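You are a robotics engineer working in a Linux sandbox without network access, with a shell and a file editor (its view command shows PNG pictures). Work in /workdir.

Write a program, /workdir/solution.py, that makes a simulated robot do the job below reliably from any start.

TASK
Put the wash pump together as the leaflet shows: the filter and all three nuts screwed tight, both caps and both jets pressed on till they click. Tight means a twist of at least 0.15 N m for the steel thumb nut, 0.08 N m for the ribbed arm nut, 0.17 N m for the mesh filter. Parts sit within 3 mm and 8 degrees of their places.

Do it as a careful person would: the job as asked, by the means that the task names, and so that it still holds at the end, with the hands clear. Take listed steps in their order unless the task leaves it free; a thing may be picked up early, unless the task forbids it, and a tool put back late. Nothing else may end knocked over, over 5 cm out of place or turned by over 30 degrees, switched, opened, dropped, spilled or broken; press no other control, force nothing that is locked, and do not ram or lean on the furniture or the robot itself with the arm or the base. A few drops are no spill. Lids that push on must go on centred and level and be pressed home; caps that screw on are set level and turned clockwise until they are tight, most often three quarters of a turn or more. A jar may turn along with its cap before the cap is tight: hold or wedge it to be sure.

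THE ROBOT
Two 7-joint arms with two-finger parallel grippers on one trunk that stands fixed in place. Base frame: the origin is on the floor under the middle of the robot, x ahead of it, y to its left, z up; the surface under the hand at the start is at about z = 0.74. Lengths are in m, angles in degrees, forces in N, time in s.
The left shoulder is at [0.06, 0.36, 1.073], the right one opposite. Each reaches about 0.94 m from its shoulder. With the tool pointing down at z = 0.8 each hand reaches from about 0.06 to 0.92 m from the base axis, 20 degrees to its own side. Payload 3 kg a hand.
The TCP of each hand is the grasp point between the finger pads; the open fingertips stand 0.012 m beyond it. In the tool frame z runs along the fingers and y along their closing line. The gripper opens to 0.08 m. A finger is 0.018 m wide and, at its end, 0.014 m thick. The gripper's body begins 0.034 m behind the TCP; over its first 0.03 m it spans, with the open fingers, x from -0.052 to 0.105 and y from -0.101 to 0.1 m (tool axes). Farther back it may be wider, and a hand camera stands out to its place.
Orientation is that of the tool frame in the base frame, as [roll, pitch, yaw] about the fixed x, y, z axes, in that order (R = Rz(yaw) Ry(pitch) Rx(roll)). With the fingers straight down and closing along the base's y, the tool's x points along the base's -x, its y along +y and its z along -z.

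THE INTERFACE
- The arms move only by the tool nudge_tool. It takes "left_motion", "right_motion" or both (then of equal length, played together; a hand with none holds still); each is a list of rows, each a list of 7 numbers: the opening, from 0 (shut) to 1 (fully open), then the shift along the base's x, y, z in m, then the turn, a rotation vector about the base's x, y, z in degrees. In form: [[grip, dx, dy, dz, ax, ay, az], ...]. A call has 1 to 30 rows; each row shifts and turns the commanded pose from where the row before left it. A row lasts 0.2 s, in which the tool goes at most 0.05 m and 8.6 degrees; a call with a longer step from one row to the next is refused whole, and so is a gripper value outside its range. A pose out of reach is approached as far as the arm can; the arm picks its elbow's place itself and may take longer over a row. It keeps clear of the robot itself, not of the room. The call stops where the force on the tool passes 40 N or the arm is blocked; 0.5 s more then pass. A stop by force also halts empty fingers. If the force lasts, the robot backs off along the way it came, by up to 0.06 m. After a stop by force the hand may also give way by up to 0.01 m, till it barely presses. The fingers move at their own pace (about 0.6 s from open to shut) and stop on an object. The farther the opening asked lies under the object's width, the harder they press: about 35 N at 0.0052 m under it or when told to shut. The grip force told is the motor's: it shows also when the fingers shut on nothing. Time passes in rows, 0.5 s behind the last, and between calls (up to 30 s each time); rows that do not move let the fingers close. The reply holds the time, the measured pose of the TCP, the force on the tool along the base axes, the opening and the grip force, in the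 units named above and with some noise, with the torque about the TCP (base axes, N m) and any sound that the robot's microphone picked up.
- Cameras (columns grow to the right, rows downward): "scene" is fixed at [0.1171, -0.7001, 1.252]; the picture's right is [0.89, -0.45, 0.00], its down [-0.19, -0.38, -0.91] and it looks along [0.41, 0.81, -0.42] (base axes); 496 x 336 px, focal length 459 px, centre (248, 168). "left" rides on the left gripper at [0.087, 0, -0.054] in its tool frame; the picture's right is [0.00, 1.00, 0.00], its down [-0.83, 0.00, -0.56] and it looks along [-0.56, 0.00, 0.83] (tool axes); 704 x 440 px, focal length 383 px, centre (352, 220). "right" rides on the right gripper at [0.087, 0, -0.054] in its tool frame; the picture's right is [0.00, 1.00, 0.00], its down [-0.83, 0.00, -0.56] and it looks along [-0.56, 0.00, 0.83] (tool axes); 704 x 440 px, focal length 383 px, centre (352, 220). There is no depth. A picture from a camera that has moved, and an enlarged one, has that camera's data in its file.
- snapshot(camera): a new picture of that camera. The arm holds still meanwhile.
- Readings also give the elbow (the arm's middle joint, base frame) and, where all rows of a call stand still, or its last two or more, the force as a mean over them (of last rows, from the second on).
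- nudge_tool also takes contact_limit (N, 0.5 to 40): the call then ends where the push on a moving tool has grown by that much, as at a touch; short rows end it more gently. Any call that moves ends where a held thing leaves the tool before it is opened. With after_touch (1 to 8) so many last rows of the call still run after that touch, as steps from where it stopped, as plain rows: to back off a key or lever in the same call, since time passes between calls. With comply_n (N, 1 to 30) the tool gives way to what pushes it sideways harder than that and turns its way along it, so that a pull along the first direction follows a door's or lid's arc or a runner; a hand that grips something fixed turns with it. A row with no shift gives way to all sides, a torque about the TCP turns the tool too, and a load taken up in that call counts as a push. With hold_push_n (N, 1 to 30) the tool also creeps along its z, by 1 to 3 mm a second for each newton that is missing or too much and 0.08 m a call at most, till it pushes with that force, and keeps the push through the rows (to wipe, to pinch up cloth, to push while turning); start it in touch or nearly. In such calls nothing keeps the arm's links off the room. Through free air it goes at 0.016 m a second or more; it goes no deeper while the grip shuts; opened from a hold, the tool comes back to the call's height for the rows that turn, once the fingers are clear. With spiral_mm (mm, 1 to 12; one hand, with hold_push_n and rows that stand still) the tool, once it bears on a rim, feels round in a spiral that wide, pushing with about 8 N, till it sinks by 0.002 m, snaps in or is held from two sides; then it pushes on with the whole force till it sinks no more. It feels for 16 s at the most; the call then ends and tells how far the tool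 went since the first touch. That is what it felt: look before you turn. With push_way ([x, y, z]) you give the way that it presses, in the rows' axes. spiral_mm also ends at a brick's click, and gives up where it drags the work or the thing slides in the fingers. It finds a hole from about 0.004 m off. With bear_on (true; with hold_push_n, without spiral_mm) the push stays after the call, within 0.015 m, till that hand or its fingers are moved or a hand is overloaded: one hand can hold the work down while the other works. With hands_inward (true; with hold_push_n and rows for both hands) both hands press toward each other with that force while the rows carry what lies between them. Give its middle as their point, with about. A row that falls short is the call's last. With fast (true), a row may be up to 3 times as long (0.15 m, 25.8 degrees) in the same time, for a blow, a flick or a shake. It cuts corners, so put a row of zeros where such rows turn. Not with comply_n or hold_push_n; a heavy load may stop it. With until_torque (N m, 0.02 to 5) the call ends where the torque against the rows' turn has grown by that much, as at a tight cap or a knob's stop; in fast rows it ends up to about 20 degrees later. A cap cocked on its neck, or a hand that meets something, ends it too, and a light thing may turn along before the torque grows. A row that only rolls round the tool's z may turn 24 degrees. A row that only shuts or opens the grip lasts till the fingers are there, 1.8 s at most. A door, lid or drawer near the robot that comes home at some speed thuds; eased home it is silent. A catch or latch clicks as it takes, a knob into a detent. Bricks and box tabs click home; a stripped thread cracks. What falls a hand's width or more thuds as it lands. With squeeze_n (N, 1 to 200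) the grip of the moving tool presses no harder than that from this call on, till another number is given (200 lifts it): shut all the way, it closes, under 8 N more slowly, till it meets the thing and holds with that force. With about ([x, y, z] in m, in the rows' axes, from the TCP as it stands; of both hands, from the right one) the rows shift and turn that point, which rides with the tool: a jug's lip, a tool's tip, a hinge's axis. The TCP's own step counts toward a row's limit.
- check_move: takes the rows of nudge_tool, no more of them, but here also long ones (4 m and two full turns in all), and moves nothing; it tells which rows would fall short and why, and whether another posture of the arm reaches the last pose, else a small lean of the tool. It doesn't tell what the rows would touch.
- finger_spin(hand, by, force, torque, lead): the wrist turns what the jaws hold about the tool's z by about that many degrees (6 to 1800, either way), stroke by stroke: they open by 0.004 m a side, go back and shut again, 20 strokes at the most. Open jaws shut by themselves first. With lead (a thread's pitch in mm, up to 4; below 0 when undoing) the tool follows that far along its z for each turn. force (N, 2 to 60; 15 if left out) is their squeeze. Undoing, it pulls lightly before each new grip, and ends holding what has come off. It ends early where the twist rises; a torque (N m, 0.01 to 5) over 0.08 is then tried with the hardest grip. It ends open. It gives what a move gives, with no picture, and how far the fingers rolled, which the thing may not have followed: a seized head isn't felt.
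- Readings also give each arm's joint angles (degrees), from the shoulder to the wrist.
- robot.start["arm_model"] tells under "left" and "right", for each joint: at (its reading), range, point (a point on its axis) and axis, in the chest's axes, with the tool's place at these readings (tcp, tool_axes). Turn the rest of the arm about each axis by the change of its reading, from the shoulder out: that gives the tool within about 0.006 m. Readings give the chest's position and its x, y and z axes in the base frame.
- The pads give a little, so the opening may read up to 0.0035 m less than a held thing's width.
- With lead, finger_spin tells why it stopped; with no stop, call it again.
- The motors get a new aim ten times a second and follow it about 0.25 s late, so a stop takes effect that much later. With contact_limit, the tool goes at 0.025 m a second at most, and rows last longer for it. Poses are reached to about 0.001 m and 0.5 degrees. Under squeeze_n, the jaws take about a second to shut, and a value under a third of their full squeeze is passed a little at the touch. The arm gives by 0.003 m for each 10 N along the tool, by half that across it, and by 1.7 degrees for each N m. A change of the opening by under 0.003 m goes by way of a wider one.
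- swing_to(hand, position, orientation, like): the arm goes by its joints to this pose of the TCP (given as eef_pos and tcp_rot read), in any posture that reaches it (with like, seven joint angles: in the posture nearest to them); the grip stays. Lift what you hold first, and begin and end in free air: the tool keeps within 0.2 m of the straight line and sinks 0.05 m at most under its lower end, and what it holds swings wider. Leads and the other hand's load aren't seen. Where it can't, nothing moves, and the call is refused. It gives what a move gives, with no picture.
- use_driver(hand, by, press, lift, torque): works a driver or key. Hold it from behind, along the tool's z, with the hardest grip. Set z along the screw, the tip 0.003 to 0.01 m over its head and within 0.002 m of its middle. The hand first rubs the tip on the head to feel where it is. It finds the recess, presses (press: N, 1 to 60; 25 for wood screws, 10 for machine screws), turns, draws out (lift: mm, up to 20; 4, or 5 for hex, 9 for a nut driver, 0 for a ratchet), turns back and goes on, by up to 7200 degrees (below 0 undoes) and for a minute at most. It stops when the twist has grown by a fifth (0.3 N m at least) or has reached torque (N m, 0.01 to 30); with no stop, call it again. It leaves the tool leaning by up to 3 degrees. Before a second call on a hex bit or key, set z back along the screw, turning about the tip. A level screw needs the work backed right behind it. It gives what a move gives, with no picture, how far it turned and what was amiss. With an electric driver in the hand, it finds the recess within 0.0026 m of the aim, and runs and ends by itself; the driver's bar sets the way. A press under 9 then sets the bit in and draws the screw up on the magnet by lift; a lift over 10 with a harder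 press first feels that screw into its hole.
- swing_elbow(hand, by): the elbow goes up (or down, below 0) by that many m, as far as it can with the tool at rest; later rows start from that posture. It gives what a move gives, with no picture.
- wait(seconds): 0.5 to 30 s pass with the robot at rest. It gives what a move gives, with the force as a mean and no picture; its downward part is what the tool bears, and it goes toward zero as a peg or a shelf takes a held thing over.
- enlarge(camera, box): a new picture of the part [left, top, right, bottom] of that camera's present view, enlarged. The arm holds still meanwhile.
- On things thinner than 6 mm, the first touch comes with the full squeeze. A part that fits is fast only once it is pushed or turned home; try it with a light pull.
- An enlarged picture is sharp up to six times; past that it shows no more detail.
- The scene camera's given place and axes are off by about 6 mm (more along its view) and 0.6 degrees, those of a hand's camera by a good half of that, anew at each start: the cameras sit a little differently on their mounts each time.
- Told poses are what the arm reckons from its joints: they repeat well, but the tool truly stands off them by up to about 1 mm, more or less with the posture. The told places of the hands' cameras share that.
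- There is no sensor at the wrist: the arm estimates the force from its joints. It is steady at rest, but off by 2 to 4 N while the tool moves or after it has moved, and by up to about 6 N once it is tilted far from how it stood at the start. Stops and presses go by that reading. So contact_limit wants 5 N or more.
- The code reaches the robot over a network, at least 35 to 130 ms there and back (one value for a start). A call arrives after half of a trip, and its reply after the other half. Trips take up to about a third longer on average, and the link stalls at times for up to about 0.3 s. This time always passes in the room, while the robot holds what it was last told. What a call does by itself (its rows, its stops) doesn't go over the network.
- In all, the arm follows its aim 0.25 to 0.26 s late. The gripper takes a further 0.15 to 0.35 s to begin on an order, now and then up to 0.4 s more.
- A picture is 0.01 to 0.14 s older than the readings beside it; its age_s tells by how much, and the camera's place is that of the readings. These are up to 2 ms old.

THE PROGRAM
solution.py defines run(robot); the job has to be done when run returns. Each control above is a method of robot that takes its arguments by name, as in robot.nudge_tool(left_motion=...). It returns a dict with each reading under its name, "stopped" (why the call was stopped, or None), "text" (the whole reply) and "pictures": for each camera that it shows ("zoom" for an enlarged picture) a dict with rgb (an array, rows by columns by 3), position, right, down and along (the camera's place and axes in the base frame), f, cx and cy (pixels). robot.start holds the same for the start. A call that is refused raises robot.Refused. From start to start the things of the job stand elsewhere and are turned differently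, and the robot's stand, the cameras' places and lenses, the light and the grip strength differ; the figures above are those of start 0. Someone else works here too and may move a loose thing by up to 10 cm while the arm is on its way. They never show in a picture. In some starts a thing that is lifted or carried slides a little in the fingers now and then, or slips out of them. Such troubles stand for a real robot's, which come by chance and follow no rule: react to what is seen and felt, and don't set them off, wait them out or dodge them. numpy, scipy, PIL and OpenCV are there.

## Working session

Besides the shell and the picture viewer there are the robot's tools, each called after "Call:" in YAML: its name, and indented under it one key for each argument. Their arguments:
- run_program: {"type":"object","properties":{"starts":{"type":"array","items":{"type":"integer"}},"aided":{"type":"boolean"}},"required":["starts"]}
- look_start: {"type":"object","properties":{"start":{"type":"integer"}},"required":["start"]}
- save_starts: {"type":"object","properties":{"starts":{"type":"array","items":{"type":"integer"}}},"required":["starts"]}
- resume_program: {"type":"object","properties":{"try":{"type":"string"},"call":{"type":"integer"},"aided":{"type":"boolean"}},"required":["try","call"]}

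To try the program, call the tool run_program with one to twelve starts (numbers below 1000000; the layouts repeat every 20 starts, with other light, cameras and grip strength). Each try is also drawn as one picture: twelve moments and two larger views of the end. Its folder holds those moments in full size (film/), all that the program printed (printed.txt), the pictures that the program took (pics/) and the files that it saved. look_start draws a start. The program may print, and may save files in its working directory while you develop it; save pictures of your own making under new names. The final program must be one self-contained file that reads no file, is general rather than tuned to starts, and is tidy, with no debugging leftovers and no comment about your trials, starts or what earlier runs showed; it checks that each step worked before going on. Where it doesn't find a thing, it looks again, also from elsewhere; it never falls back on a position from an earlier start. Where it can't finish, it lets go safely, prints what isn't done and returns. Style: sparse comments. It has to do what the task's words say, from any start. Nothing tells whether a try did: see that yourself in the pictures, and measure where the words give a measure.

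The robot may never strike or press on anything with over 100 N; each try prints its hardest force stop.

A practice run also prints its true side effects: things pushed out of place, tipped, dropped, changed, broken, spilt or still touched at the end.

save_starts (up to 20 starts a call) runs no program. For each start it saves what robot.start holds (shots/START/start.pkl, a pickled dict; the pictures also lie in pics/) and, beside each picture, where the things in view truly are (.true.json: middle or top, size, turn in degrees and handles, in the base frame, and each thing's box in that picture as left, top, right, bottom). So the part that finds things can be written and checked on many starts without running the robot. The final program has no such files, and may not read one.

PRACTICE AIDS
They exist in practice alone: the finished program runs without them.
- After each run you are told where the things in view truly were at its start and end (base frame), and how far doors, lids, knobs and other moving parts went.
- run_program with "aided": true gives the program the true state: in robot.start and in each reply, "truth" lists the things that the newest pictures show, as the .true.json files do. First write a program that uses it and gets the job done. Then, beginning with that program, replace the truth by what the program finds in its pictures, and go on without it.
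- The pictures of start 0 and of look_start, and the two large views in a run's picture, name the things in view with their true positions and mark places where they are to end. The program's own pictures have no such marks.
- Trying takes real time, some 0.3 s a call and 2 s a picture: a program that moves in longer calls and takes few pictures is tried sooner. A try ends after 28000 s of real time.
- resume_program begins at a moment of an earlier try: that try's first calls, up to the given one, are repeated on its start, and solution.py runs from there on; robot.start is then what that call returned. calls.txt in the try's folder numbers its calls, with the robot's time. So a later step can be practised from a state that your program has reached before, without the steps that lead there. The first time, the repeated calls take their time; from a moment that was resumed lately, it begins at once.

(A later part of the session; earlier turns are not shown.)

```bash
cd /workdir && cat build.sh && grep -l pop runs/051*/log.txt; ls runs | tail -15; wc -l src/*.py
```

```text
#!/bin/bash
# ./build.sh        final program;  ./build.sh dev [extra.py ...]   with logs
cd /workdir
if [ "$1" = dev ]; then shift; cat src/*.py dev/hooks.py dev/log.py "$@" > solution.py; else cat src/*.py > solution.py; fi
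python3 -c "import ast;ast.parse(open('solution.py').read())" && wc -l solution.py
049_start1058
049_start1059
050_start1059
051_start1060
051_start1061
051_start1062
051_start1063
051_start1064
051_start1065
051_start1066
051_start1067
051_start1068
051_start1069
051_start1070
051_start1071
  326 src/a_geom.py
  176 src/b_view.py
  154 src/c_hand.py
  124 src/d_find.py
  108 src/e_plan.py
  774 src/f_job.py
 1662 total
```

```bash
cd /workdir && grep -n -B12 -A14 "not to be made out" runs/051_start1063/log.txt | cut -c1-220
```

```text
916- 530 t934     fit#370 v160 jet (-0.57 -0.10 -13.80 | 0.11 0.18 -91.0) 0.71 (264.54 -149.24 740.30 | -0.08 0.01 -0.0) -
917- 530 t934   grasp (-0.57 -0.10 -14.03 | 0.10 0.10 -91.0) seen (-0.57 -0.10 -13.80 | 0.11 0.18 -91.0)
918- 530 t934 insert jet
919- 531 t936     r nudge 4  (264.90 -149.00 873.30 | -0.00 0.10 90.9) gap 15.2/23 [0.1, 1.1, -1.1] [-0.21, 0.07, -0.06]  
920- 532 t938     r nudge 7  (504.20 -46.30 890.30 | -0.02 -0.10 80.0) gap 15.2/22 [0.2, 0.6, -0.2] [-0.18, 0.05, -0.03]  
921- 533 t938     fit#371 v161 housing (512.07 1.06 740.03 | 0.06 0.28 -98.5) 0.68  -
922- 533 t938     fit#372 v161 spray arm (517.57 34.74 820.54 | 0.05 -0.01 81.5) 0.85  -
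923- 534 t940     r nudge 2  (505.40 -45.30 867.00 | 0.20 -0.03 80.0) gap 15.2/23 [-0.1, 0.6, -0.9] [-0.25, 0.03, 0.02]  
924- 535 t940     fit#373 v162 housing (511.89 1.06 740.20 | 0.01 0.38 -98.6) 0.64  -
925- 535 t940     fit#374 v162 spray arm (517.74 36.83 820.07 | -0.27 0.04 81.5) 0.40  -
926- 535 t940     fit#375 v162 spray arm (517.74 36.83 820.07 | -0.27 0.04 81.5) 0.40  -
927- 535 t940     fit#376 v162 spray arm (517.74 36.83 820.07 | -0.27 0.04 81.5) 0.40  -
928: 535 t940   ! insert Trouble('the spray arm is not to be made out')
929- 535 t940 put_down jet
930- 536 t943     r nudge 2  (505.40 -45.30 874.60 | 0.20 -0.03 80.0) gap 15.2/23 [0.2, -1.2, -1.5] [-0.01, 0.02, -0.24]  
931- 537 t945     r nudge 5  (447.60 -219.30 873.10 | 0.14 0.02 55.1) gap 15.2/23 [2.4, 1.6, -2.7] [-0.24, 0.42, 0.03]  
932- 538 t946     r nudge 3  (448.30 -219.60 780.70 | 0.08 -0.06 55.1) gap 15.3/22 [0.5, 0.5, -0.3] [-0.12, 0.15, -0.11]  
933- 539 t947     r nudge 1 {'contact_limit': 15} (448.50 -219.50 766.00 | 0.02 -0.14 55.1) gap 15.3/23 [0.8, 0.4, 0.8] [-0.19, 0.16, -0.17]  
934- 539 t947 check_grasp
935- 540 t947     fit#377 v163 jet (-0.56 -0.12 -13.83 | 0.13 0.10 -91.0) 0.80 (448.31 -220.03 752.17 | 0.01 0.02 -35.9) -
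936- 540 t947     fit#378 v163 jet (-0.56 -0.10 -13.84 | 0.12 0.12 -91.0) 0.78 (448.30 -220.01 752.16 | -0.00 0.03 -35.9) -
937- 540 t947     fit#379 v163 jet (-0.57 0.09 -17.57 | 0.11 0.19 -91.0) 0.20 (448.15 -219.91 748.43 | -0.06 0.06 -35.9) -
938- 540 t947     fit#380 v163 jet (-0.57 0.06 -11.01 | 0.11 0.19 -91.0) 0.22 (448.16 -219.93 754.99 | -0.06 0.06 -35.9) -
939- 540 t947   grasp (-0.57 -0.10 -14.03 | 0.10 0.10 -91.0) seen (-0.57 -0.10 -13.80 | 0.11 0.18 -91.0)
940- 541 t950     r nudge 7 {'contact_limit': 6} (449.00 -219.40 754.30 | 0.02 -0.14 55.1) gap 15.3/22 [0.6, -0.1, 1.6] [-0.17, 0.29, -0.03] stopped in row 7 (right hand): the force on the tool changed by as much as was 
941- 542 t951     r nudge 1  (449.00 -219.40 754.20 | 0.02 -0.14 55.1) gap 26.3/0 [0.4, 0.1, 1.5] [-0.13, 0.18, -0.01]  
942- 542 t951 survey
```

```bash
cd /workdir && cat src/f_job.py | sed -n 1,420p
```

```text
# ---------------------------------------------------------------- the job

@dataclass(frozen=True)
class Step:
    """Heights are those of the part's foot, in the frame of its base."""
    name: str
    base: str
    site: tuple
    entry: float            # where it first meets the base
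    stop: float             # how far the hand lowers it
    home: float
    hold: float             # the height of the grasp point over the foot
    width: float
    squeeze: float
    snaps: bool = False
    pitch: float = 0.0
    turn: float = 0.0       # what its thread takes once it has caught, with some to spare
    torque: float = 0.0
    creep: float = 0.0      # how far the housing may turn along with it
    spare: float = 6.0      # by how much the fingers open to let go


AXIS = (0.0, 0.0)
STEPS = [
    Step("seal", "housing", SHAFT, 46, 17.4, 12, 14.2, 22, 15, spare=3.5),
    Step("impeller", "housing", SHAFT, 46, 20, 20, 22.5, 16, 25),
    Step("impeller cap", "housing", SHAFT, 46, 41.2, 40, 14.2, 15, 25, snaps=True),
    Step("cover", "housing", SHAFT, 50, 30, 30, 54, 18, 30),
    *[Step("thumb nut", "housing", stud, 48, 40, 34, 20, 23.7, 35, pitch=1.0, turn=2500, torque=0.15) for stud in STUDS],
    Step("valve", "housing", SEAT, 38, 14, 14, 38, 10, 20),
    Step("valve cap", "housing", SEAT, 38, 32, 30, 22, 31, 35, snaps=True),
    Step("filter", "housing", SUMP, 30, 13, 10.3, 45, 52, 18, pitch=6.0, turn=170, torque=0.17, creep=12),
    Step("strainer", "filter", AXIS, 46, 26, 26, 38.5, 16, 25),
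    Step("thrust ring", "cover", AXIS, 76, 40, 40, 14.2, 30, 25),
    Step("spray arm", "cover", AXIS, 76, 50, 50, 14.2, 34, 30),
    Step("arm nut", "cover", AXIS, 76, 75.2, 66.3, 16, 29.4, 21, pitch=1.75, turn=2085, torque=0.08),
    *[Step("jet", "spray arm", at, 17, 9, 10, 14.5, 16, 35, snaps=True) for at in PEGS],
]
ARM = next(step for step in STEPS if step.name == "spray arm")
ARM_BY_RIM = replace(ARM, hold=22.8)     # over the blades: at any yaw, but too weak to fit it with
YAWS = np.arange(-150.0, 151, 5)
PITCHES = (-28.0, 48.0)     # how far the hand can tilt either way near the table
FRICTION = 0.36             # of the finger pads
TRIES = 12


def fallen_grasp(part, rest, turn, pitch):
    """The hand's pose on a fallen part, and the width between the fingers: across the part, or over its ends."""
    shape, over_ends = part.shape, abs(turn) == 90 and tilt(rest) < 170
    point = apply(part.pose @ rest, (0, 0, shape.height / 2 if over_ends else shape.waist[1]))
    pose = frame(*point, heading(part.pose) + turn, pitch) @ frame(z=max(over_ends * (shape.mouth - 3), 7))
    pose[2, 3] = max(pose[2, 3], part.ground + lowest(pitch))
    return pose, np.ptp(apply(inv(pose) @ part.pose @ rest, shape.edges[:, :3])[:, 1]) if over_ends else 2 * shape.waist[0]


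def relocate(things, pose):
    """Gives the first thing that pose, and takes the others along."""
    change = pose @ inv(things[0].pose)
    for thing in things:
        thing.pose = change @ thing.pose


class Job:
    def __init__(self, robot):
        readings = dict(robot.start)
        self.robot, self.hands = robot, [Hand(robot, name, readings) for name in ("right", "left")]
        self.hand, self.todo, self.fitted = self.hands[1], list(STEPS), {}
        self.pump, self.loose, self.mistaken, self.lost = [], [], [], []
        self.terrain, self.surveys, self.stale, self.fresh = None, 0, True, False
        self.held, self.grasp, self.grasp_seen, self.placed = None, None, None, None
        self.width, self.unloaded = 0.0, 0.0

    # ------------------------------------------------ getting about

    def tops(self, but=None):
        return np.vstack([self.terrain.tops] + [thing.tops for thing in self.pump + self.loose if thing is not but])

    def travel(self, goal, opening=None):
        """Goes up, across at a safe height and down to the goal."""
        hand, heights = self.hand, [TABLE + 150]
        if hand.is_at(moved(goal, (0, 0, hand.position[2] - goal[2, 3]))):
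            heights = [goal[2, 3]]
        elif self.terrain:
            load = (self.held.shape.half.max(), -self.grasp[2, 3]) if self.held else (0, 0)
            tops, pose, heights = self.tops(), hand.aim, []
            for shift, turn in [REST] + hand.rows_to(goal, pace=20):
                pose = moved(pose, shift, turn)
                heights.append(safe_height(tops, pose, max(hand.opening, opening or 0), load))
        start, end, over = (moved(pose, (0, 0, max(height - pose[2, 3], 0)))
                            for pose, height in ((hand.aim, max(heights)), (goal, max(heights)), (goal, heights[-1])))
        if start[2, 3] > hand.aim[2, 3] + 1:
            self.go(start)
        hand.follow(True)
        hand.opening = hand.opening if opening is None else opening
        self.check(hand.move(end))
        if not hand.is_at(end):
            hand.move(moved(hand.aim, (0, 0, 50)))
            hand.swing(moved(end, (0, 0, 50)))
        if hand.position[2] > over[2, 3] + 30:
            self.go(over)
        if not hand.is_at(goal):
            self.go(goal, contact_limit=15)

    def hover(self, pose):
        """Goes as near to a pose to look from as the arm's reach and the room allow."""
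        pose = self.hand.within_reach(pose)
        if self.terrain:
            pose[2, 3] = max(pose[2, 3], safe_height(self.tops(), pose, 80, (0, 0)))
        self.travel(self.hand.within_reach(pose), 80)

    def go(self, goal, **options):
        for _ in range(2):
            self.check(self.hand.move(goal, **options))
            if self.hand.is_at(goal):
                return
        raise Trouble("the arm does not reach")

    def check(self, reply=None):
        if self.held and self.hand.gap < self.width - 5:
            self.lost = [self.held]
            self.let_go(self.todo[0])
            raise Trouble("it left the fingers")
        # Fingers that are slow to open make the robot report a loss.
        if reply and reply["stopped"] and "left the tool" not in reply["stopped"]:
            raise Trouble("the hand met something")

    def use(self, hand):
        if hand is not self.hand:
            self.travel(self.hand.rest)
            self.hand = hand

    # ------------------------------------------------ finding things

    def survey(self):
        """Looks over the table with both hands, from other places each time."""
        y, yaw = [(200, 0), (150, -25), (230, 25)][self.surveys % 3]
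        self.surveys += 1
        views = {}
        for hand in self.hands if not self.terrain else sorted(self.hands, key=lambda hand: hand is not self.hand):
            self.use(hand)
            views[hand] = []
            for x in (740, 570, 400):
                self.hover(aimed_at((x, y * hand.side, TABLE), 420, yaw * hand.side, 22))
                views[hand].append(hand.look())
        self.find_housing(list(views.values()))
        for hand in reversed(self.hands):
            if not hand.calibrated:
                self.use(hand)
                self.calibrate()
        self.find_parts(list(views.values()))
        self.terrain = Terrain(sum(views.values(), []), self.pump + self.loose)
        self.stale = False

    def find_housing(self, groups):
        shape, found = SHAPES["housing"], []
        for views in groups:
            for _, (_, pose) in spot(views, "housing", 2):
                view = max(views, key=lambda view: view.shows(apply(pose, shape.edges[:, :3])).sum())
                found.append(self.match_housing(view, pose, 14, (-3, 0, 3, 177, 180, 183)))
        pose, share = max(found, key=lambda match: match[1])
        if share < 0.35:
            raise Trouble("the housing is not to be seen")
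        self.pump = self.pump or [Thing("housing", pose)]
        relocate(self.pump, upright(pose, TABLE))

    def match_housing(self, view, pose, span, turns):
        rotor = self.rotor()
        fixed = [thing for thing in self.pump if thing not in rotor]
        shape = Assembly(fixed, fixed[0].pose) if fixed else SHAPES["housing"]
        screens = self.load(view) + [(thing.shape, pose @ inv(self.pump[0].pose) @ thing.pose) for thing in rotor]
        pose = search(view, shape, pose, span, turns, screens)
        if not view.hand.calibrated:
            pose = fit([view], shape, pose, (6, 6, 6, 0.5, 0.5, 2), 6.0, screens)[0]
        return fit([view], shape, pose, (3, 3, 1.5, 0.3, 0.3, 1.5), 2.5, screens)

    def rotor(self):
        return [thing for thing in self.pump if thing.name in ("spray arm", "jet")]

    def load(self, view):
        return [(self.held.shape, view.tool @ self.grasp)] if self.held else []

    def calibrate(self):
        """Finds how the camera sits on the hand, from views of the housing."""
        hand, housing, views = self.hand, self.pump[0].pose, []
        middle = apply(housing, (0, 0, DECK))
        for turn, pitch, aside in ((100, 0, 0), (55, 22, 30), (20, 0, -30), (-15, -10, 30), (-50, 12, -30), (-85, 0, 0)):
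            yaw = hand.easy_yaw(middle) + hand.side * turn
            self.hover(aimed_at(middle, 215, yaw, pitch) @ frame(y=aside))
            views.append(hand.look())

        def unpack(x):
            return moved(MOUNT, x[:3], x[3:6]), moved(housing, x[6:9], (0, 0, x[9]))

        def misfit(x):
            mount, pose = unpack(x)
            deck, out = pose @ frame(z=DECK), [x[:3] / 3, x[3:6] / 0.4, x[8:9] + housing[2, 3] - TABLE]
            for tool, seen in sights:
                seen = tool @ mount @ seen
                out += [(seen[:3, 3] - deck[:3, 3]) / 0.25, turn_between(deck, seen) / 0.1]
            return np.concatenate(out)

        for span in (14, 3, 2):
            matches = [(view, *self.match_housing(view, housing, span, (-2, 0, 2))) for view in views]
            best = max(share for _, _, share in matches)
            sights = [(view.tool, inv(view.camera) @ pose @ frame(z=DECK))
                      for view, pose, share in matches if share > max(0.4, 0.75 * best)]
            result = least_squares(misfit, np.zeros(10), loss="soft_l1")
            hand.mount, housing = unpack(result.x)
        if len(sights) < 5 or abs(result.fun).max() > 14:
            hand.mount = MOUNT
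            raise Trouble("the views of the housing do not agree")
        hand.calibrated = True
        relocate(self.pump, housing)

    def find_parts(self, groups):
        """Shares out the likeliest places among the parts. A part is likelier near where it was last seen,
        and less likely far to the side of the housing, where other kits lie."""
        names, housing, found = [step.name for step in self.todo[bool(self.placed):]], self.pump[0], []
        for score, part in self.candidates(groups, set(names)):
            before = [thing.place for thing in self.loose + self.lost if thing.name == part.name]
            distance = min((norm(part.place[:2] - place[:2]) for place in before), default=np.inf)
            aside = part.place[1] - housing.place[1]
            found.append((score * (1 / (1 + (aside / 400) ** 8) + 3 * np.exp(-(distance / 130) ** 2)), part))
        self.loose = []
        for score, part in sorted(found, key=lambda entry: -entry[0]):
            others = self.loose + [thing for thing in self.mistaken if thing.name == part.name]
            if score > 0.08 and part.name in names and not any(other.covers(part.place, 6) for other in others):
                names.remove(part.name)
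                self.loose.append(part)

    def candidates(self, groups, names):
        """What looks like a part on the mat, or like a lost part on the housing, with its score."""
        housing = self.pump[0]
        for view in sum(groups, []):
            view.masked = silhouettes(view, self.pump, 1)
        for name, views in product(names, groups):
            yield from ((score, part) for score, part in spot(views, name) if not housing.covers(part.place, 6))
        for view in sum(groups, []):
            view.masked = 1 - silhouettes(view, [housing], 20) | silhouettes(view, self.pump[1:], 1)
        for name, views in product({part.name for part in self.lost}, groups):
            on_deck = spot(views, name, 3, TABLE + DECK)
            yield from ((0.6 * score, part) for score, part in on_deck if housing.covers(part.place, 0))

    def neighbours(self, part):
        return [thing for thing in self.pump + self.loose if thing is not part and norm(thing.place - part.place) < 160]

    def locate(self, part):
        """Looks at a part from three sides; returns the way it lies, or None if it is not there."""
        hand, views = self.hand, []
        for turn in np.array([-120, 0, 120]) + (30, -30, 0)[self.surveys % 3]:
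            self.hover(aimed_at(part.place + [0, 0, 10], 220, hand.easy_yaw(part.place) + turn))
            views.append(hand.look(corners(*part), 30))
        pose, rest, share = resting_pose(views, part, self.neighbours(part))
        if share < 0.42:
            return None
        part.pose = pose
        self.terrain.forget(part)
        return rest

    def sight(self, part, view, span):
        """Updates the pose of a part on the table; tells whether it is there. A last look may be blocked."""
        shape = part.shape
        turns = {0: [0], 90: range(0, 90, 3), 180: (-6, -3, 0, 3, 6)}[shape.period]
        screens = self.neighbours(part)
        pose = search(view, shape, part.pose, span, turns, screens) if span else part.pose
        pose, share = fit([view], shape, pose, (3, 3, 0.4, 0.05, 0.05, 3 * bool(shape.period)), 2.0, screens)
        if share > 0.4:
            part.pose = upright(pose)
        return share > 0.4 or not span and len(view.edges_of(*part, screens)) < 0.4 * len(view.edges_of(*part))

    def sight_pump(self, span):
        view = self.hand.look()
        pose, share = self.match_housing(view, upright(self.pump[0].pose), span, (-2, 0, 2))
        if share < 0.62:
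            rough = self.match_housing(view, upright(self.pump[0].pose), 30, range(-20, 21, 3))[0]
            pose, share = max((pose, share), self.match_housing(view, upright(rough), 4, range(-3, 4)), key=lambda match: match[1])
        if share < 0.35:
            raise Trouble("the housing is not where it was")
        relocate(self.pump, upright(pose))
        if self.rotor():
            self.sight_arm(view)

    def sight_arm(self, view):
        """Finds how the spray arm has turned on its spindle."""
        arm, cover = self.rotor()[0], next(thing for thing in self.pump if thing.name == "cover")
        screens = [thing for thing in self.pump if thing.name in ("arm nut", "jet")] + self.load(view)
        start = frame(*apply(cover.pose, (0, 0, ARM.home)), heading(arm.pose))
        best = None, 0.0
        for turns in (range(-2, 3), range(-16, 17), np.arange(-90, 90, 1.5)):
            if best[1] < 0.55:
                pose = search(view, arm.shape, start, 2, turns, screens)
                match = fit([view], arm.shape, pose, (0.2, 0.2, 0.3, 0.1, 0.1, 2), 2.0, screens)
                best = max(best, match, key=lambda match: match[1])
        if best[1] < 0.42:
            raise Trouble("the spray arm is not to be made out")
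        relocate(self.rotor(), upright(best[0]))

    # ------------------------------------------------ choosing hands and yaws

    def base(self, step):
        return next(thing for thing in self.pump if thing.name == step.base)

    def site(self, step, z):
        return apply(self.base(step).pose, (*step.site, z))

    def pick_yaw(self, hand, step, part):
        """The best yaw to take the part with, and its merit."""
        easy = hand.easy_yaw(part.place)
        rooms = clearances(self.tops(part), part.place + [0, 0, step.hold], step.width + 12, easy + YAWS, part.shape.radius)
        if step is ARM:
            skew = abs(wrap(easy + YAWS - heading(part.pose), 180))
            rooms -= 0.15 * np.maximum(skew - 5, 0) + 50 * (skew > 18)
        merits = rooms - hand.strain(part.place, YAWS)
        return easy + YAWS[merits.argmax()], merits.max()

    def place_yaws(self, hand, step):
        """The yaws from which to fit the part, with the room at each; a screw needs room for its strokes."""
        point = self.site(step, min(step.stop, step.home + 3) + step.hold)
        yaws = hand.easy_yaw(point) + YAWS
        rooms = clearances(self.tops(), point, step.width + step.spare, yaws, 0 if step.pitch else 8)
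        if step.pitch:
            rooms = np.lib.stride_tricks.sliding_window_view(np.pad(rooms, 6, constant_values=-9), 13).min(1)
        dx, dy, _ = self.pump[0].place - point
        outward = np.minimum(dx * np.cos(np.radians(yaws)) + dy * np.sin(np.radians(yaws)) + 40, 0)
        return yaws, rooms, rooms - hand.strain(point, YAWS) + 0.03 * outward

    def sweep(self, step):
        """The first and the last yaw of a clockwise stroke."""
        yaws, rooms, merits = self.place_yaws(self.hand, step)
        enough = min(rooms[merits.argmax()], 6)
        first = last = merits.argmax()
        for _ in range(12):
            first += rooms[min(first + 1, len(yaws) - 1)] >= enough
            last -= rooms[max(last - 1, 0)] >= enough
        return yaws[first] + 30 - step.creep, yaws[last] - 30

    def fetch(self, step):
        """Takes the step's part with a hand that can fit it; it is first brought to a better place if need be."""
        grasps = [ARM, ARM_BY_RIM] if step is ARM else [step]
        for _ in range(3):
            parts = [thing for thing in self.loose if thing.name == step.name]
            if not parts:
                self.mistaken = []
                raise Trouble(f"no {step.name} is to be seen")
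            fitting = {hand: self.place_yaws(hand, step)[2].max() for hand in self.hands}
            taking = {plan: self.pick_yaw(*plan)[1] - 11 * (plan[1] is not step) for plan in product(self.hands, grasps, parts)}
            fitter, (taker, grasp, part) = max(product(fitting, taking), key=lambda pair: (
                fitting[pair[0]] + taking[pair[1]] - 7 * (pair[0] is not pair[1][0])))
            self.use(taker)
            self.pick(grasp, part)
            if taker is fitter and grasp is step:
                return
            self.put_down(grasp)
        raise Trouble(f"no hand both takes and fits the {step.name}")

    # ------------------------------------------------ taking and leaving

    def pick(self, step, part):
        hand = self.hand

        def above(height):
            return frame(*part.place[:2], part.ground + step.hold + height, yaw)

        yaw = self.pick_yaw(hand, step, part)[0]
        self.travel(above(110 - step.hold + part.shape.height / 2), step.width + 12)
        view = hand.look()
        if not self.sight(part, view, 12):
            raise Trouble(f"the {step.name} is not where it was")
        if self.terrain.changed(view, self.pump + self.loose, part.place) and not self.fresh:
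            raise Trouble("something has moved")
        yaw = self.pick_yaw(hand, step, part)[0]
        self.travel(above(part.shape.height + 32 - step.hold))
        for height, span in ((0, 4), (None, 0)):
            if not self.sight(part, hand.look(corners(*part), 8), span):
                raise Trouble(f"the {step.name} is not where it was")
            if height is not None:
                self.go(above(height), contact_limit=10)
        self.take_hold(part, step.width, step.squeeze)
        self.note_grasp()

    def close_on(self, part, width, squeeze):
        hand = self.hand
        hand.grip(0, squeeze_n=squeeze)
        if not -4.5 < hand.gap - width < 2:
            hand.grip(width + 10)
            raise Trouble(f"the fingers did not close on the {part.name}")

    def take_hold(self, part, width, squeeze):
        self.close_on(part, width, squeeze)
        (self.pump if part in self.pump else self.loose).remove(part)
        self.held, self.placed, self.width = part, None, width
        self.grasp = self.grasp_seen = inv(self.hand.pose) @ part.pose

    def note_grasp(self):
        """Notes how the part sits in the fingers, which have centred it between them."""
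        self.grasp[1, 3] = 0
        seen, share = self.see_grasp(self.grasp, (0,))
        self.grasp_seen = seen if share > 0.3 else self.grasp
        self.grasp[1, 3] = self.grasp_seen[1, 3]

    def see_grasp(self, grasp, drops):
        shape = self.held.shape
        view = self.hand.look(corners(shape, self.hand.pose @ grasp), 6).from_hand()
        slack = (0.03, 0.5, 1.0, 0.1, 0.3, 1.0 * bool(shape.period))
        fits = [fit([view], shape, moved(grasp, (0, 0, -drop)), slack, 1.5) for drop in drops]
        return max(fits, key=lambda match: match[1])

    def check_grasp(self):
        """Follows a part that has slid in the fingers."""
        seen, share = self.see_grasp(self.grasp_seen, (0, 2, 4, -2))
        shift, turn = seen[:3, 3] - self.grasp_seen[:3, 3], turn_between(self.grasp_seen, seen)
        if share > 0.3 and (norm(shift) > 0.7 or norm(turn) > 1.5):
            self.grasp, self.grasp_seen = moved(self.grasp, shift, turn), seen

    def carrying(self, point, yaw):
        """The hand's pose that has the held part upright, with its foot at the point."""
        return frame(*point, yaw + heading(self.grasp)) @ inv(self.grasp)
```

```bash
cd /workdir && cat src/f_job.py | sed -n 420,780p
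```

```text
    def let_go(self, step):
        hand, part = self.hand, self.held
        part.pose, self.held = hand.pose @ self.grasp, None
        on_pump = norm(part.place[:2] - self.site(step, 0)[:2]) < 8
        if on_pump:
            self.placed = part
            self.pump.append(part)
        else:
            part.pose = upright(part.pose, TABLE)
            self.loose.append(part)
        hand.grip(self.width + (step.spare if on_pump else 10))

    def put_down(self, step):
        """Stands the held part on a free piece of the mat that both hands reach."""
        hand, shape, cells = self.hand, self.held.shape, self.terrain.cells
        room = self.terrain.room(self.pump + self.loose)
        far = np.max([other.distance(cells) for other in self.hands], axis=0)
        merit = np.minimum(room - shape.half.max(), 55) - 0.5 * np.maximum(far - 700, 0) - 0.02 * abs(cells[..., 0] - 450)
        spot = Thing(step.name, frame(*cells[np.unravel_index(merit.argmax(), merit.shape)]))
        yaws = hand.easy_yaw(spot.place) + YAWS
        merits = clearances(self.tops(), spot.place + [0, 0, step.hold], step.width + 12, yaws) - (YAWS / 90) ** 2
        for k, yaw in enumerate(yaws):
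            spot.pose = frame(*spot.place, yaw + heading(self.grasp))
            cols, rows = np.int32((spot.tops[:, :2] - AREA[0]) / Terrain.CELL + 0.5).T
            merits[k] += min(room[np.clip(rows, 0, room.shape[0] - 1), np.clip(cols, 0, room.shape[1] - 1)].min(), 20)
        yaw = yaws[merits.argmax()]
        self.travel(self.carrying(spot.place + [0, 0, 12], yaw))
        self.check_grasp()
        hand.move(self.carrying(spot.place - [0, 0, 2], yaw), pace=2, contact_limit=6)
        self.let_go(step)

    # ------------------------------------------------ standing fallen parts up

    def stand_up(self, step, part):
        """Makes sure of a part, and tips it bit by bit till it is upright if it has fallen over."""
        self.use(min(self.hands, key=lambda hand: hand.strain(part.place)))
        bench = None
        for _ in range(8):
            rest = self.locate(part)
            if rest is None:
                self.loose.remove(part)
                (self.lost if bench is not None else self.mistaken).append(part)
                raise Trouble(f"the {step.name} is not where it seemed to be")
            if tilt(rest) < 5:
                return
            bench = self.bench(part) if bench is None else bench
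            if tilt(rest) > 170:
                part.pose = frame(*part.place, heading(bench))
            if norm(part.place - bench[:3, 3]) < 25 and abs(wrap(heading(part.pose) - heading(bench))) < 20:
                self.shift(step, part, rest, bench, 0, PITCHES)
            else:
                self.shift(step, part, rest, bench, self.free_side(part, rest, bench), (0, 0))
        raise Trouble(f"the {step.name} does not stand up")

    def bench(self, part):
        """A free place on the mat, and a yaw at which the hand can tilt both ways there."""
        hand, tops, benches = self.hand, self.tops(part), []
        cells = self.terrain.cells[::4, ::4]
        room = self.terrain.room([thing for thing in self.pump + self.loose if thing is not part])[::4, ::4]
        merits = 0.2 * np.minimum(room, 65) - 0.05 * np.maximum(abs(hand.distance(cells) - 480) - 90, 0)
        best = np.argsort(-merits, axis=None)[:120]
        for point, merit in zip(cells.reshape(-1, 3)[best], merits.ravel()[best]):
            yaws = hand.easy_yaw(point) - hand.side * np.array([45, 25, 65])
            rooms = np.min([clearances(tops, point + [0, 0, lowest(pitch)], 60, yaws, 0, pitch) for pitch in PITCHES], axis=0)
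            benches.append((merit + rooms.max() - 0.005 * norm(point - part.place), frame(*point, yaws[rooms.argmax()])))
        return max(benches, key=lambda entry: entry[0])[1]

    def free_side(self, part, rest, bench):
        """The turn against a fallen part's heading at which the hand takes it best."""
        hand, turns, merits = self.hand, (0, 180, 90, -90), []
        for turn in turns:
            pose, width = fallen_grasp(part, rest, turn, 0)
            room = clearances(self.tops(part), pose[:3, 3], width + 10, [heading(pose)])[0]
            here, there = (wrap(heading(at) + turn - hand.easy_yaw(at[:3, 3])) for at in (part.pose, bench))
            strain = hand.strain(part.place, here) + hand.strain(bench[:3, 3], there) + 30 * (abs(here) > 155)
            merits.append(room - strain - 4 * (abs(turn) == 90) - 60 * (width > 70))
        return turns[np.argmax(merits)]

    def shift(self, step, part, rest, bench, turn, pitches):
        """Takes a fallen part with the hand at the first pitch, and leaves it on the bench at the second."""
        hand = self.hand
        pose, width = fallen_grasp(part, rest, turn, pitches[0])
        self.come_down(pose, width + 10)
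        self.take_hold(part, width, step.squeeze)
        self.go(moved(hand.aim, (0, 0, 30)))
        pitch = min(pitches[1], pitches[0] + tilt(rest))
        goal = frame(*bench[:2, 3], 0, heading(bench) + turn, pitch)
        goal[2, 3] = TABLE + max(-1 - apply(goal @ self.grasp @ rest, part.shape.edges[:, :3])[:, 2].min(), lowest(pitch))
        self.come_down(goal)
        self.grasp = self.grasp @ rest @ frame(z=part.shape.height / 2)
        self.let_go(step)
        self.go(moved(hand.aim, (0, 0, 60)))

    def come_down(self, goal, opening=None):
        """Tilts the hand well over the goal, and lowers it gently."""
        above = moved(goal, (0, 0, 30))
        self.travel(upright(above), opening)
        self.go(above)
        self.go(moved(goal, (0, 0, 6)), contact_limit=12)
        self.hand.move(goal, pace=2, contact_limit=6)
        self.check()

    # ------------------------------------------------ fitting

    def fitting_yaw(self, step):
        if step.pitch:
            return self.sweep(step)[0]
        yaws, _, merits = self.place_yaws(self.hand, step)
        period = self.held.shape.period
        if period:
            merits = merits - 50 * (abs(wrap(yaws + heading(self.grasp) - heading(self.pump[0].pose), period)) > 2.6)
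        return yaws[merits.argmax()]

    def goal(self, step, z, yaw):
        if self.held.shape.period:
            yaw += wrap(heading(self.pump[0].pose) - yaw - heading(self.grasp), self.held.shape.period)
        return self.carrying(self.site(step, z), yaw)

    def depth(self, step):
        """The height of the held part's foot on its base."""
        return (inv(self.base(step).pose) @ self.hand.pose @ self.grasp)[2, 3]

    def insert(self, step):
        """Lowers the held part onto its place, as far as it goes without force."""
        hand = self.hand
        pump_top = max(thing.tops[:, 2].max() for thing in self.pump) - self.base(step).place[2]
        self.travel(self.goal(step, pump_top + 25, self.fitting_yaw(step)))
        self.sight_pump(12)
        yaw = self.fitting_yaw(step)
        self.travel(self.goal(step, step.entry + 15, yaw))
        for attempt in range(3):
            self.sight_pump(3)
            self.check_grasp()
            self.go(self.goal(step, step.entry + 3, yaw))
            hand.clicked, self.unloaded = False, hand.force[2]
            hand.move(self.goal(step, step.stop - 0.7, yaw), pace=2, contact_limit=6)
            if not self.is_in(step) and (attempt or step.pitch):
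                hand.play([REST] * 3, hold_push_n=8, spiral_mm=2 + attempt)
                self.lift(step.stop - 0.7 - self.depth(step), 2)
            if self.is_in(step) or not self.draw_off(step):
                return
        raise Trouble(f"the {step.name} does not go on")

    def draw_off(self, step):
        """Lifts the held part off its place, unless it holds fast there."""
        depth = self.depth(step)
        if self.lift(step.entry + 6 - depth, 3)["stopped"] and self.depth(step) < step.entry + 3:
            self.lift(depth - self.depth(step), 2)
            return False
        self.go(moved(self.hand.aim, (0, 0, step.entry + 15 - self.depth(step))))
        self.hand.follow(True)
        return True

    def is_in(self, step):
        self.check()
        return self.hand.clicked or self.depth(step) < step.stop + 1.8

    def lift(self, by, pace):
        """Moves up or down till the hand feels resistance."""
        return self.hand.move(moved(self.hand.aim, (0, 0, by)), pace=pace, contact_limit=6)

    def press(self):
        """Pushes down, harder and harder, till it clicks."""
        hand = self.hand
        for _ in range(12):
            if hand.clicked or hand.force[2] - self.unloaded > 27:
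                break
            hand.play([((0, 0, -1.2), REST[1]), REST, REST])
        hand.play([((0, 0, 0.25 * max(hand.force[2] - self.unloaded, 0)), REST[1])])
        return hand.clicked

    def press_with_fingertips(self, step):
        hand = self.hand
        yaws, _, merits = self.place_yaws(hand, step)
        top = self.placed.place + [0, 0, self.placed.shape.height + 12]
        self.travel(frame(*top + [0, 0, 8], yaws[merits.argmax()]), 0)
        hand.clicked, self.unloaded = False, hand.force[2]
        self.lift(-10, 2)
        self.press()

    def screw(self, step, over, beyond):
        """Turns the part down by count and somewhat beyond, as the wrist's torque reading is too noisy to stop by;
        the fingers slip at twice its torque. Tells whether the part then resists with more than its torque."""
        hand, opening = self.hand, step.width + step.spare
        first, last = self.sweep(step)
        total = min(step.turn, 360 * (over + beyond) / step.pitch)
        strokes = int(np.ceil(total / (first - last)))
        angle, lead = total / strokes, step.pitch * total / strokes / 360

        def start(left):
            return frame(*self.site(step, step.home + max(left, min(over, 3)) + step.hold), first)

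        def roll(by, pace):
            count = int(abs(by) / pace) + 1
            return [(REST[0], (0, 0, by / count))] * count

        self.travel(start(over), opening)
        free = hand.force
        for left in over - lead * np.arange(strokes):
            sink = start(left - lead)[:3, 3] - start(left)[:3, 3]
            rows = [(*REST, 0), *roll(-angle, 24), (sink, REST[1]), (*REST, opening), *roll(angle, 24), REST]
            reply = hand.play(rows, squeeze_n=round(2 * step.torque / FRICTION / (step.width / 1000)))
            if reply["stopped"]:
                hand.grip(opening)
            self.check(reply)
            if norm((hand.force - free)[:2]) > 6.5:
                return False
        for _ in range(2):
            self.go(start(0))
            self.close_on(self.placed, step.width, step.squeeze)
            resists = hand.play(roll(max(last - first, -54), 12), until_torque=max(step.torque + 0.01, 0.12))["stopped"]
            hand.grip(opening)
            if resists:
                return True
        return False

    def inspect(self, step):
        """Looks at the placed part from above; returns how far it stands over its home."""
        hand, part = self.hand, self.placed
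        if not part:
            raise Trouble(f"the {step.name} was let go beside its place")
        point = self.site(step, step.home + part.shape.height + 50)
        yaw = hand.yaw if norm(hand.position[:2] - point[:2]) < 8 else self.sweep(step)[0]
        self.travel(frame(*point, yaw), step.width + step.spare)
        self.sight_pump(3)
        view = hand.look(corners(part.shape, frame(*self.site(step, step.stop), heading(part.pose))), 14)
        screens = [thing for thing in self.pump if thing is not part]
        slack, best = (0.3, 0.3, 2, 0.5, 0.5, 2 * bool(part.shape.period)), (None, 0.0)
        for z in np.arange(step.home, step.entry + 2, 2.0):
            match = fit([view], part.shape, frame(*self.site(step, z), heading(part.pose)), slack, 1.5, screens)
            best = max(best, match, key=lambda match: match[1])
            if best[1] > 0.5 and z > step.stop:
                break
        if best[1] < 0.35:
            self.pump.remove(part)
            self.placed, self.lost = None, [part]
            raise Trouble(f"the {step.name} is not on the pump")
        over = (inv(self.base(step).pose) @ best[0])[2, 3] - step.home
        part.pose = frame(*self.site(step, step.home + over * (over > 1)), heading(best[0]))
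        return over

    def set_on(self, step):
        hand = self.hand
        self.insert(step)
        if step.snaps:
            self.press()
        if step.pitch:
            point, lead = (hand.aim @ self.grasp)[:3, 3], np.array([0, 0, step.pitch / 360])
            hand.move(*(self.carrying(point - lead * turn, hand.yaw - turn) for turn in range(15, 61, 15)))
        self.let_go(step)

    def reach_placed(self, step):
        yaws, _, merits = self.place_yaws(self.hand, step)
        self.travel(frame(*self.placed.place + [0, 0, step.hold], yaws[merits.argmax()]), step.width + step.spare)

    def set_on_anew(self, step):
        self.reach_placed(step)
        self.take_hold(self.placed, step.width, step.squeeze)
        self.note_grasp()
        if self.draw_off(step):
            self.set_on(step)
        else:
            self.let_go(step)

    def askew(self):
        """The turn that would bring the spray arm into line with the housing."""
        return wrap(heading(self.pump[0].pose) - heading(self.rotor()[0].pose), 180)

    def line_up_arm(self, step):
        hand, arm, turn = self.hand, self.rotor()[0].pose, self.askew()
        self.reach_placed(step)
        hand.grip(0, squeeze_n=step.squeeze)
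        hand.move(*(arm @ frame(yaw=k * turn) @ inv(arm) @ hand.aim for k in (0.25, 0.5, 0.75, 1)), contact_limit=8)
        hand.grip(step.width + step.spare)
        relocate(self.rotor(), arm @ frame(yaw=turn))

    def finish(self, step):
        """Checks the placed part, and brings it home if it is not there yet."""
        rounds, resisted, pressed, before = 0, False, False, np.inf
        for _ in range(7):
            over = self.inspect(step)
            loose_play = max(step.stop - step.home, 1) + 2.5 if step.snaps or step.pitch else 1.5
            if over > loose_play or step.pitch and over > max(before - 0.5, 1.5):
                self.set_on_anew(step)
                rounds, resisted, before = 0, False, np.inf
            elif step.snaps and not (self.hand.clicked or pressed and over < 0.5):
                self.press_with_fingertips(step)
                pressed = True
            elif step.pitch and not (resisted and over < 0.8 or rounds > 1 and over < 1.1):
                resisted = self.screw(step, max(over, 0), 0.5 if over < 1.5 else 1.1 if rounds else 2)
                rounds, before = rounds + 1, over
            elif step.base == "spray arm" and abs(self.askew()) > 2.5:
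                self.line_up_arm(step)
            else:
                return
        raise Trouble(f"the {step.name} does not go home")

    def do(self, step):
        self.placed, self.lost = self.fitted.get(step), []
        for hand in self.hands:
            hand.clicked, hand.popped, hand.failures = False, False, []
        for attempt in range(TRIES):
            try:
                if self.held:
                    self.put_down(step)
                self.fresh = self.stale
                if self.stale:
                    self.survey()
                if self.placed:
                    self.use(max(self.hands, key=lambda hand: self.place_yaws(hand, step)[2].max()))
                else:
                    for part in [thing for thing in self.loose if attempt and thing.name == step.name]:
                        self.stand_up(step, part)
                    self.fetch(step)
                    self.set_on(step)
                self.finish(step)
                return True
            except (Trouble, self.robot.Refused) as trouble:
                print(f"{step.name}: {trouble}")
                self.hand.failures.append(self.hand.pose)
                self.stale = True
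        return False

    def unload(self):
        """Leaves what the hand holds on the mat, or else where it is."""
        try:
            self.put_down(self.todo[0])
        finally:
            if self.held:
                self.let_go(self.todo[0])

    def withdraw(self):
        """Takes the empty hands back to where they began."""
        for hand in sorted(self.hands, key=lambda hand: hand is not self.hand):
            self.hand = hand
            for action in [self.unload] * bool(self.held) + [lambda: self.travel(hand.start)]:
                try:
                    action()
                except (Trouble, self.robot.Refused) as trouble:
                    print(f"Withdrawing: {trouble}")

    def run(self):
        while self.todo and self.do(self.todo[0]):
            step = self.todo.pop(0)
            self.fitted[step] = self.placed
            # What was heard to pop off is pressed home again, unless it lies under the cover.
            if not step.snaps and any(hand.popped for hand in self.hands):
                self.todo[:0] = [done for done in self.fitted if done.snaps and done.site != SHAFT]
        self.withdraw()
        print("Not done: " + ", ".join(step.name for step in self.todo) if self.todo else "The pump is put together.")


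def run(robot):
    Job(robot).run()
```

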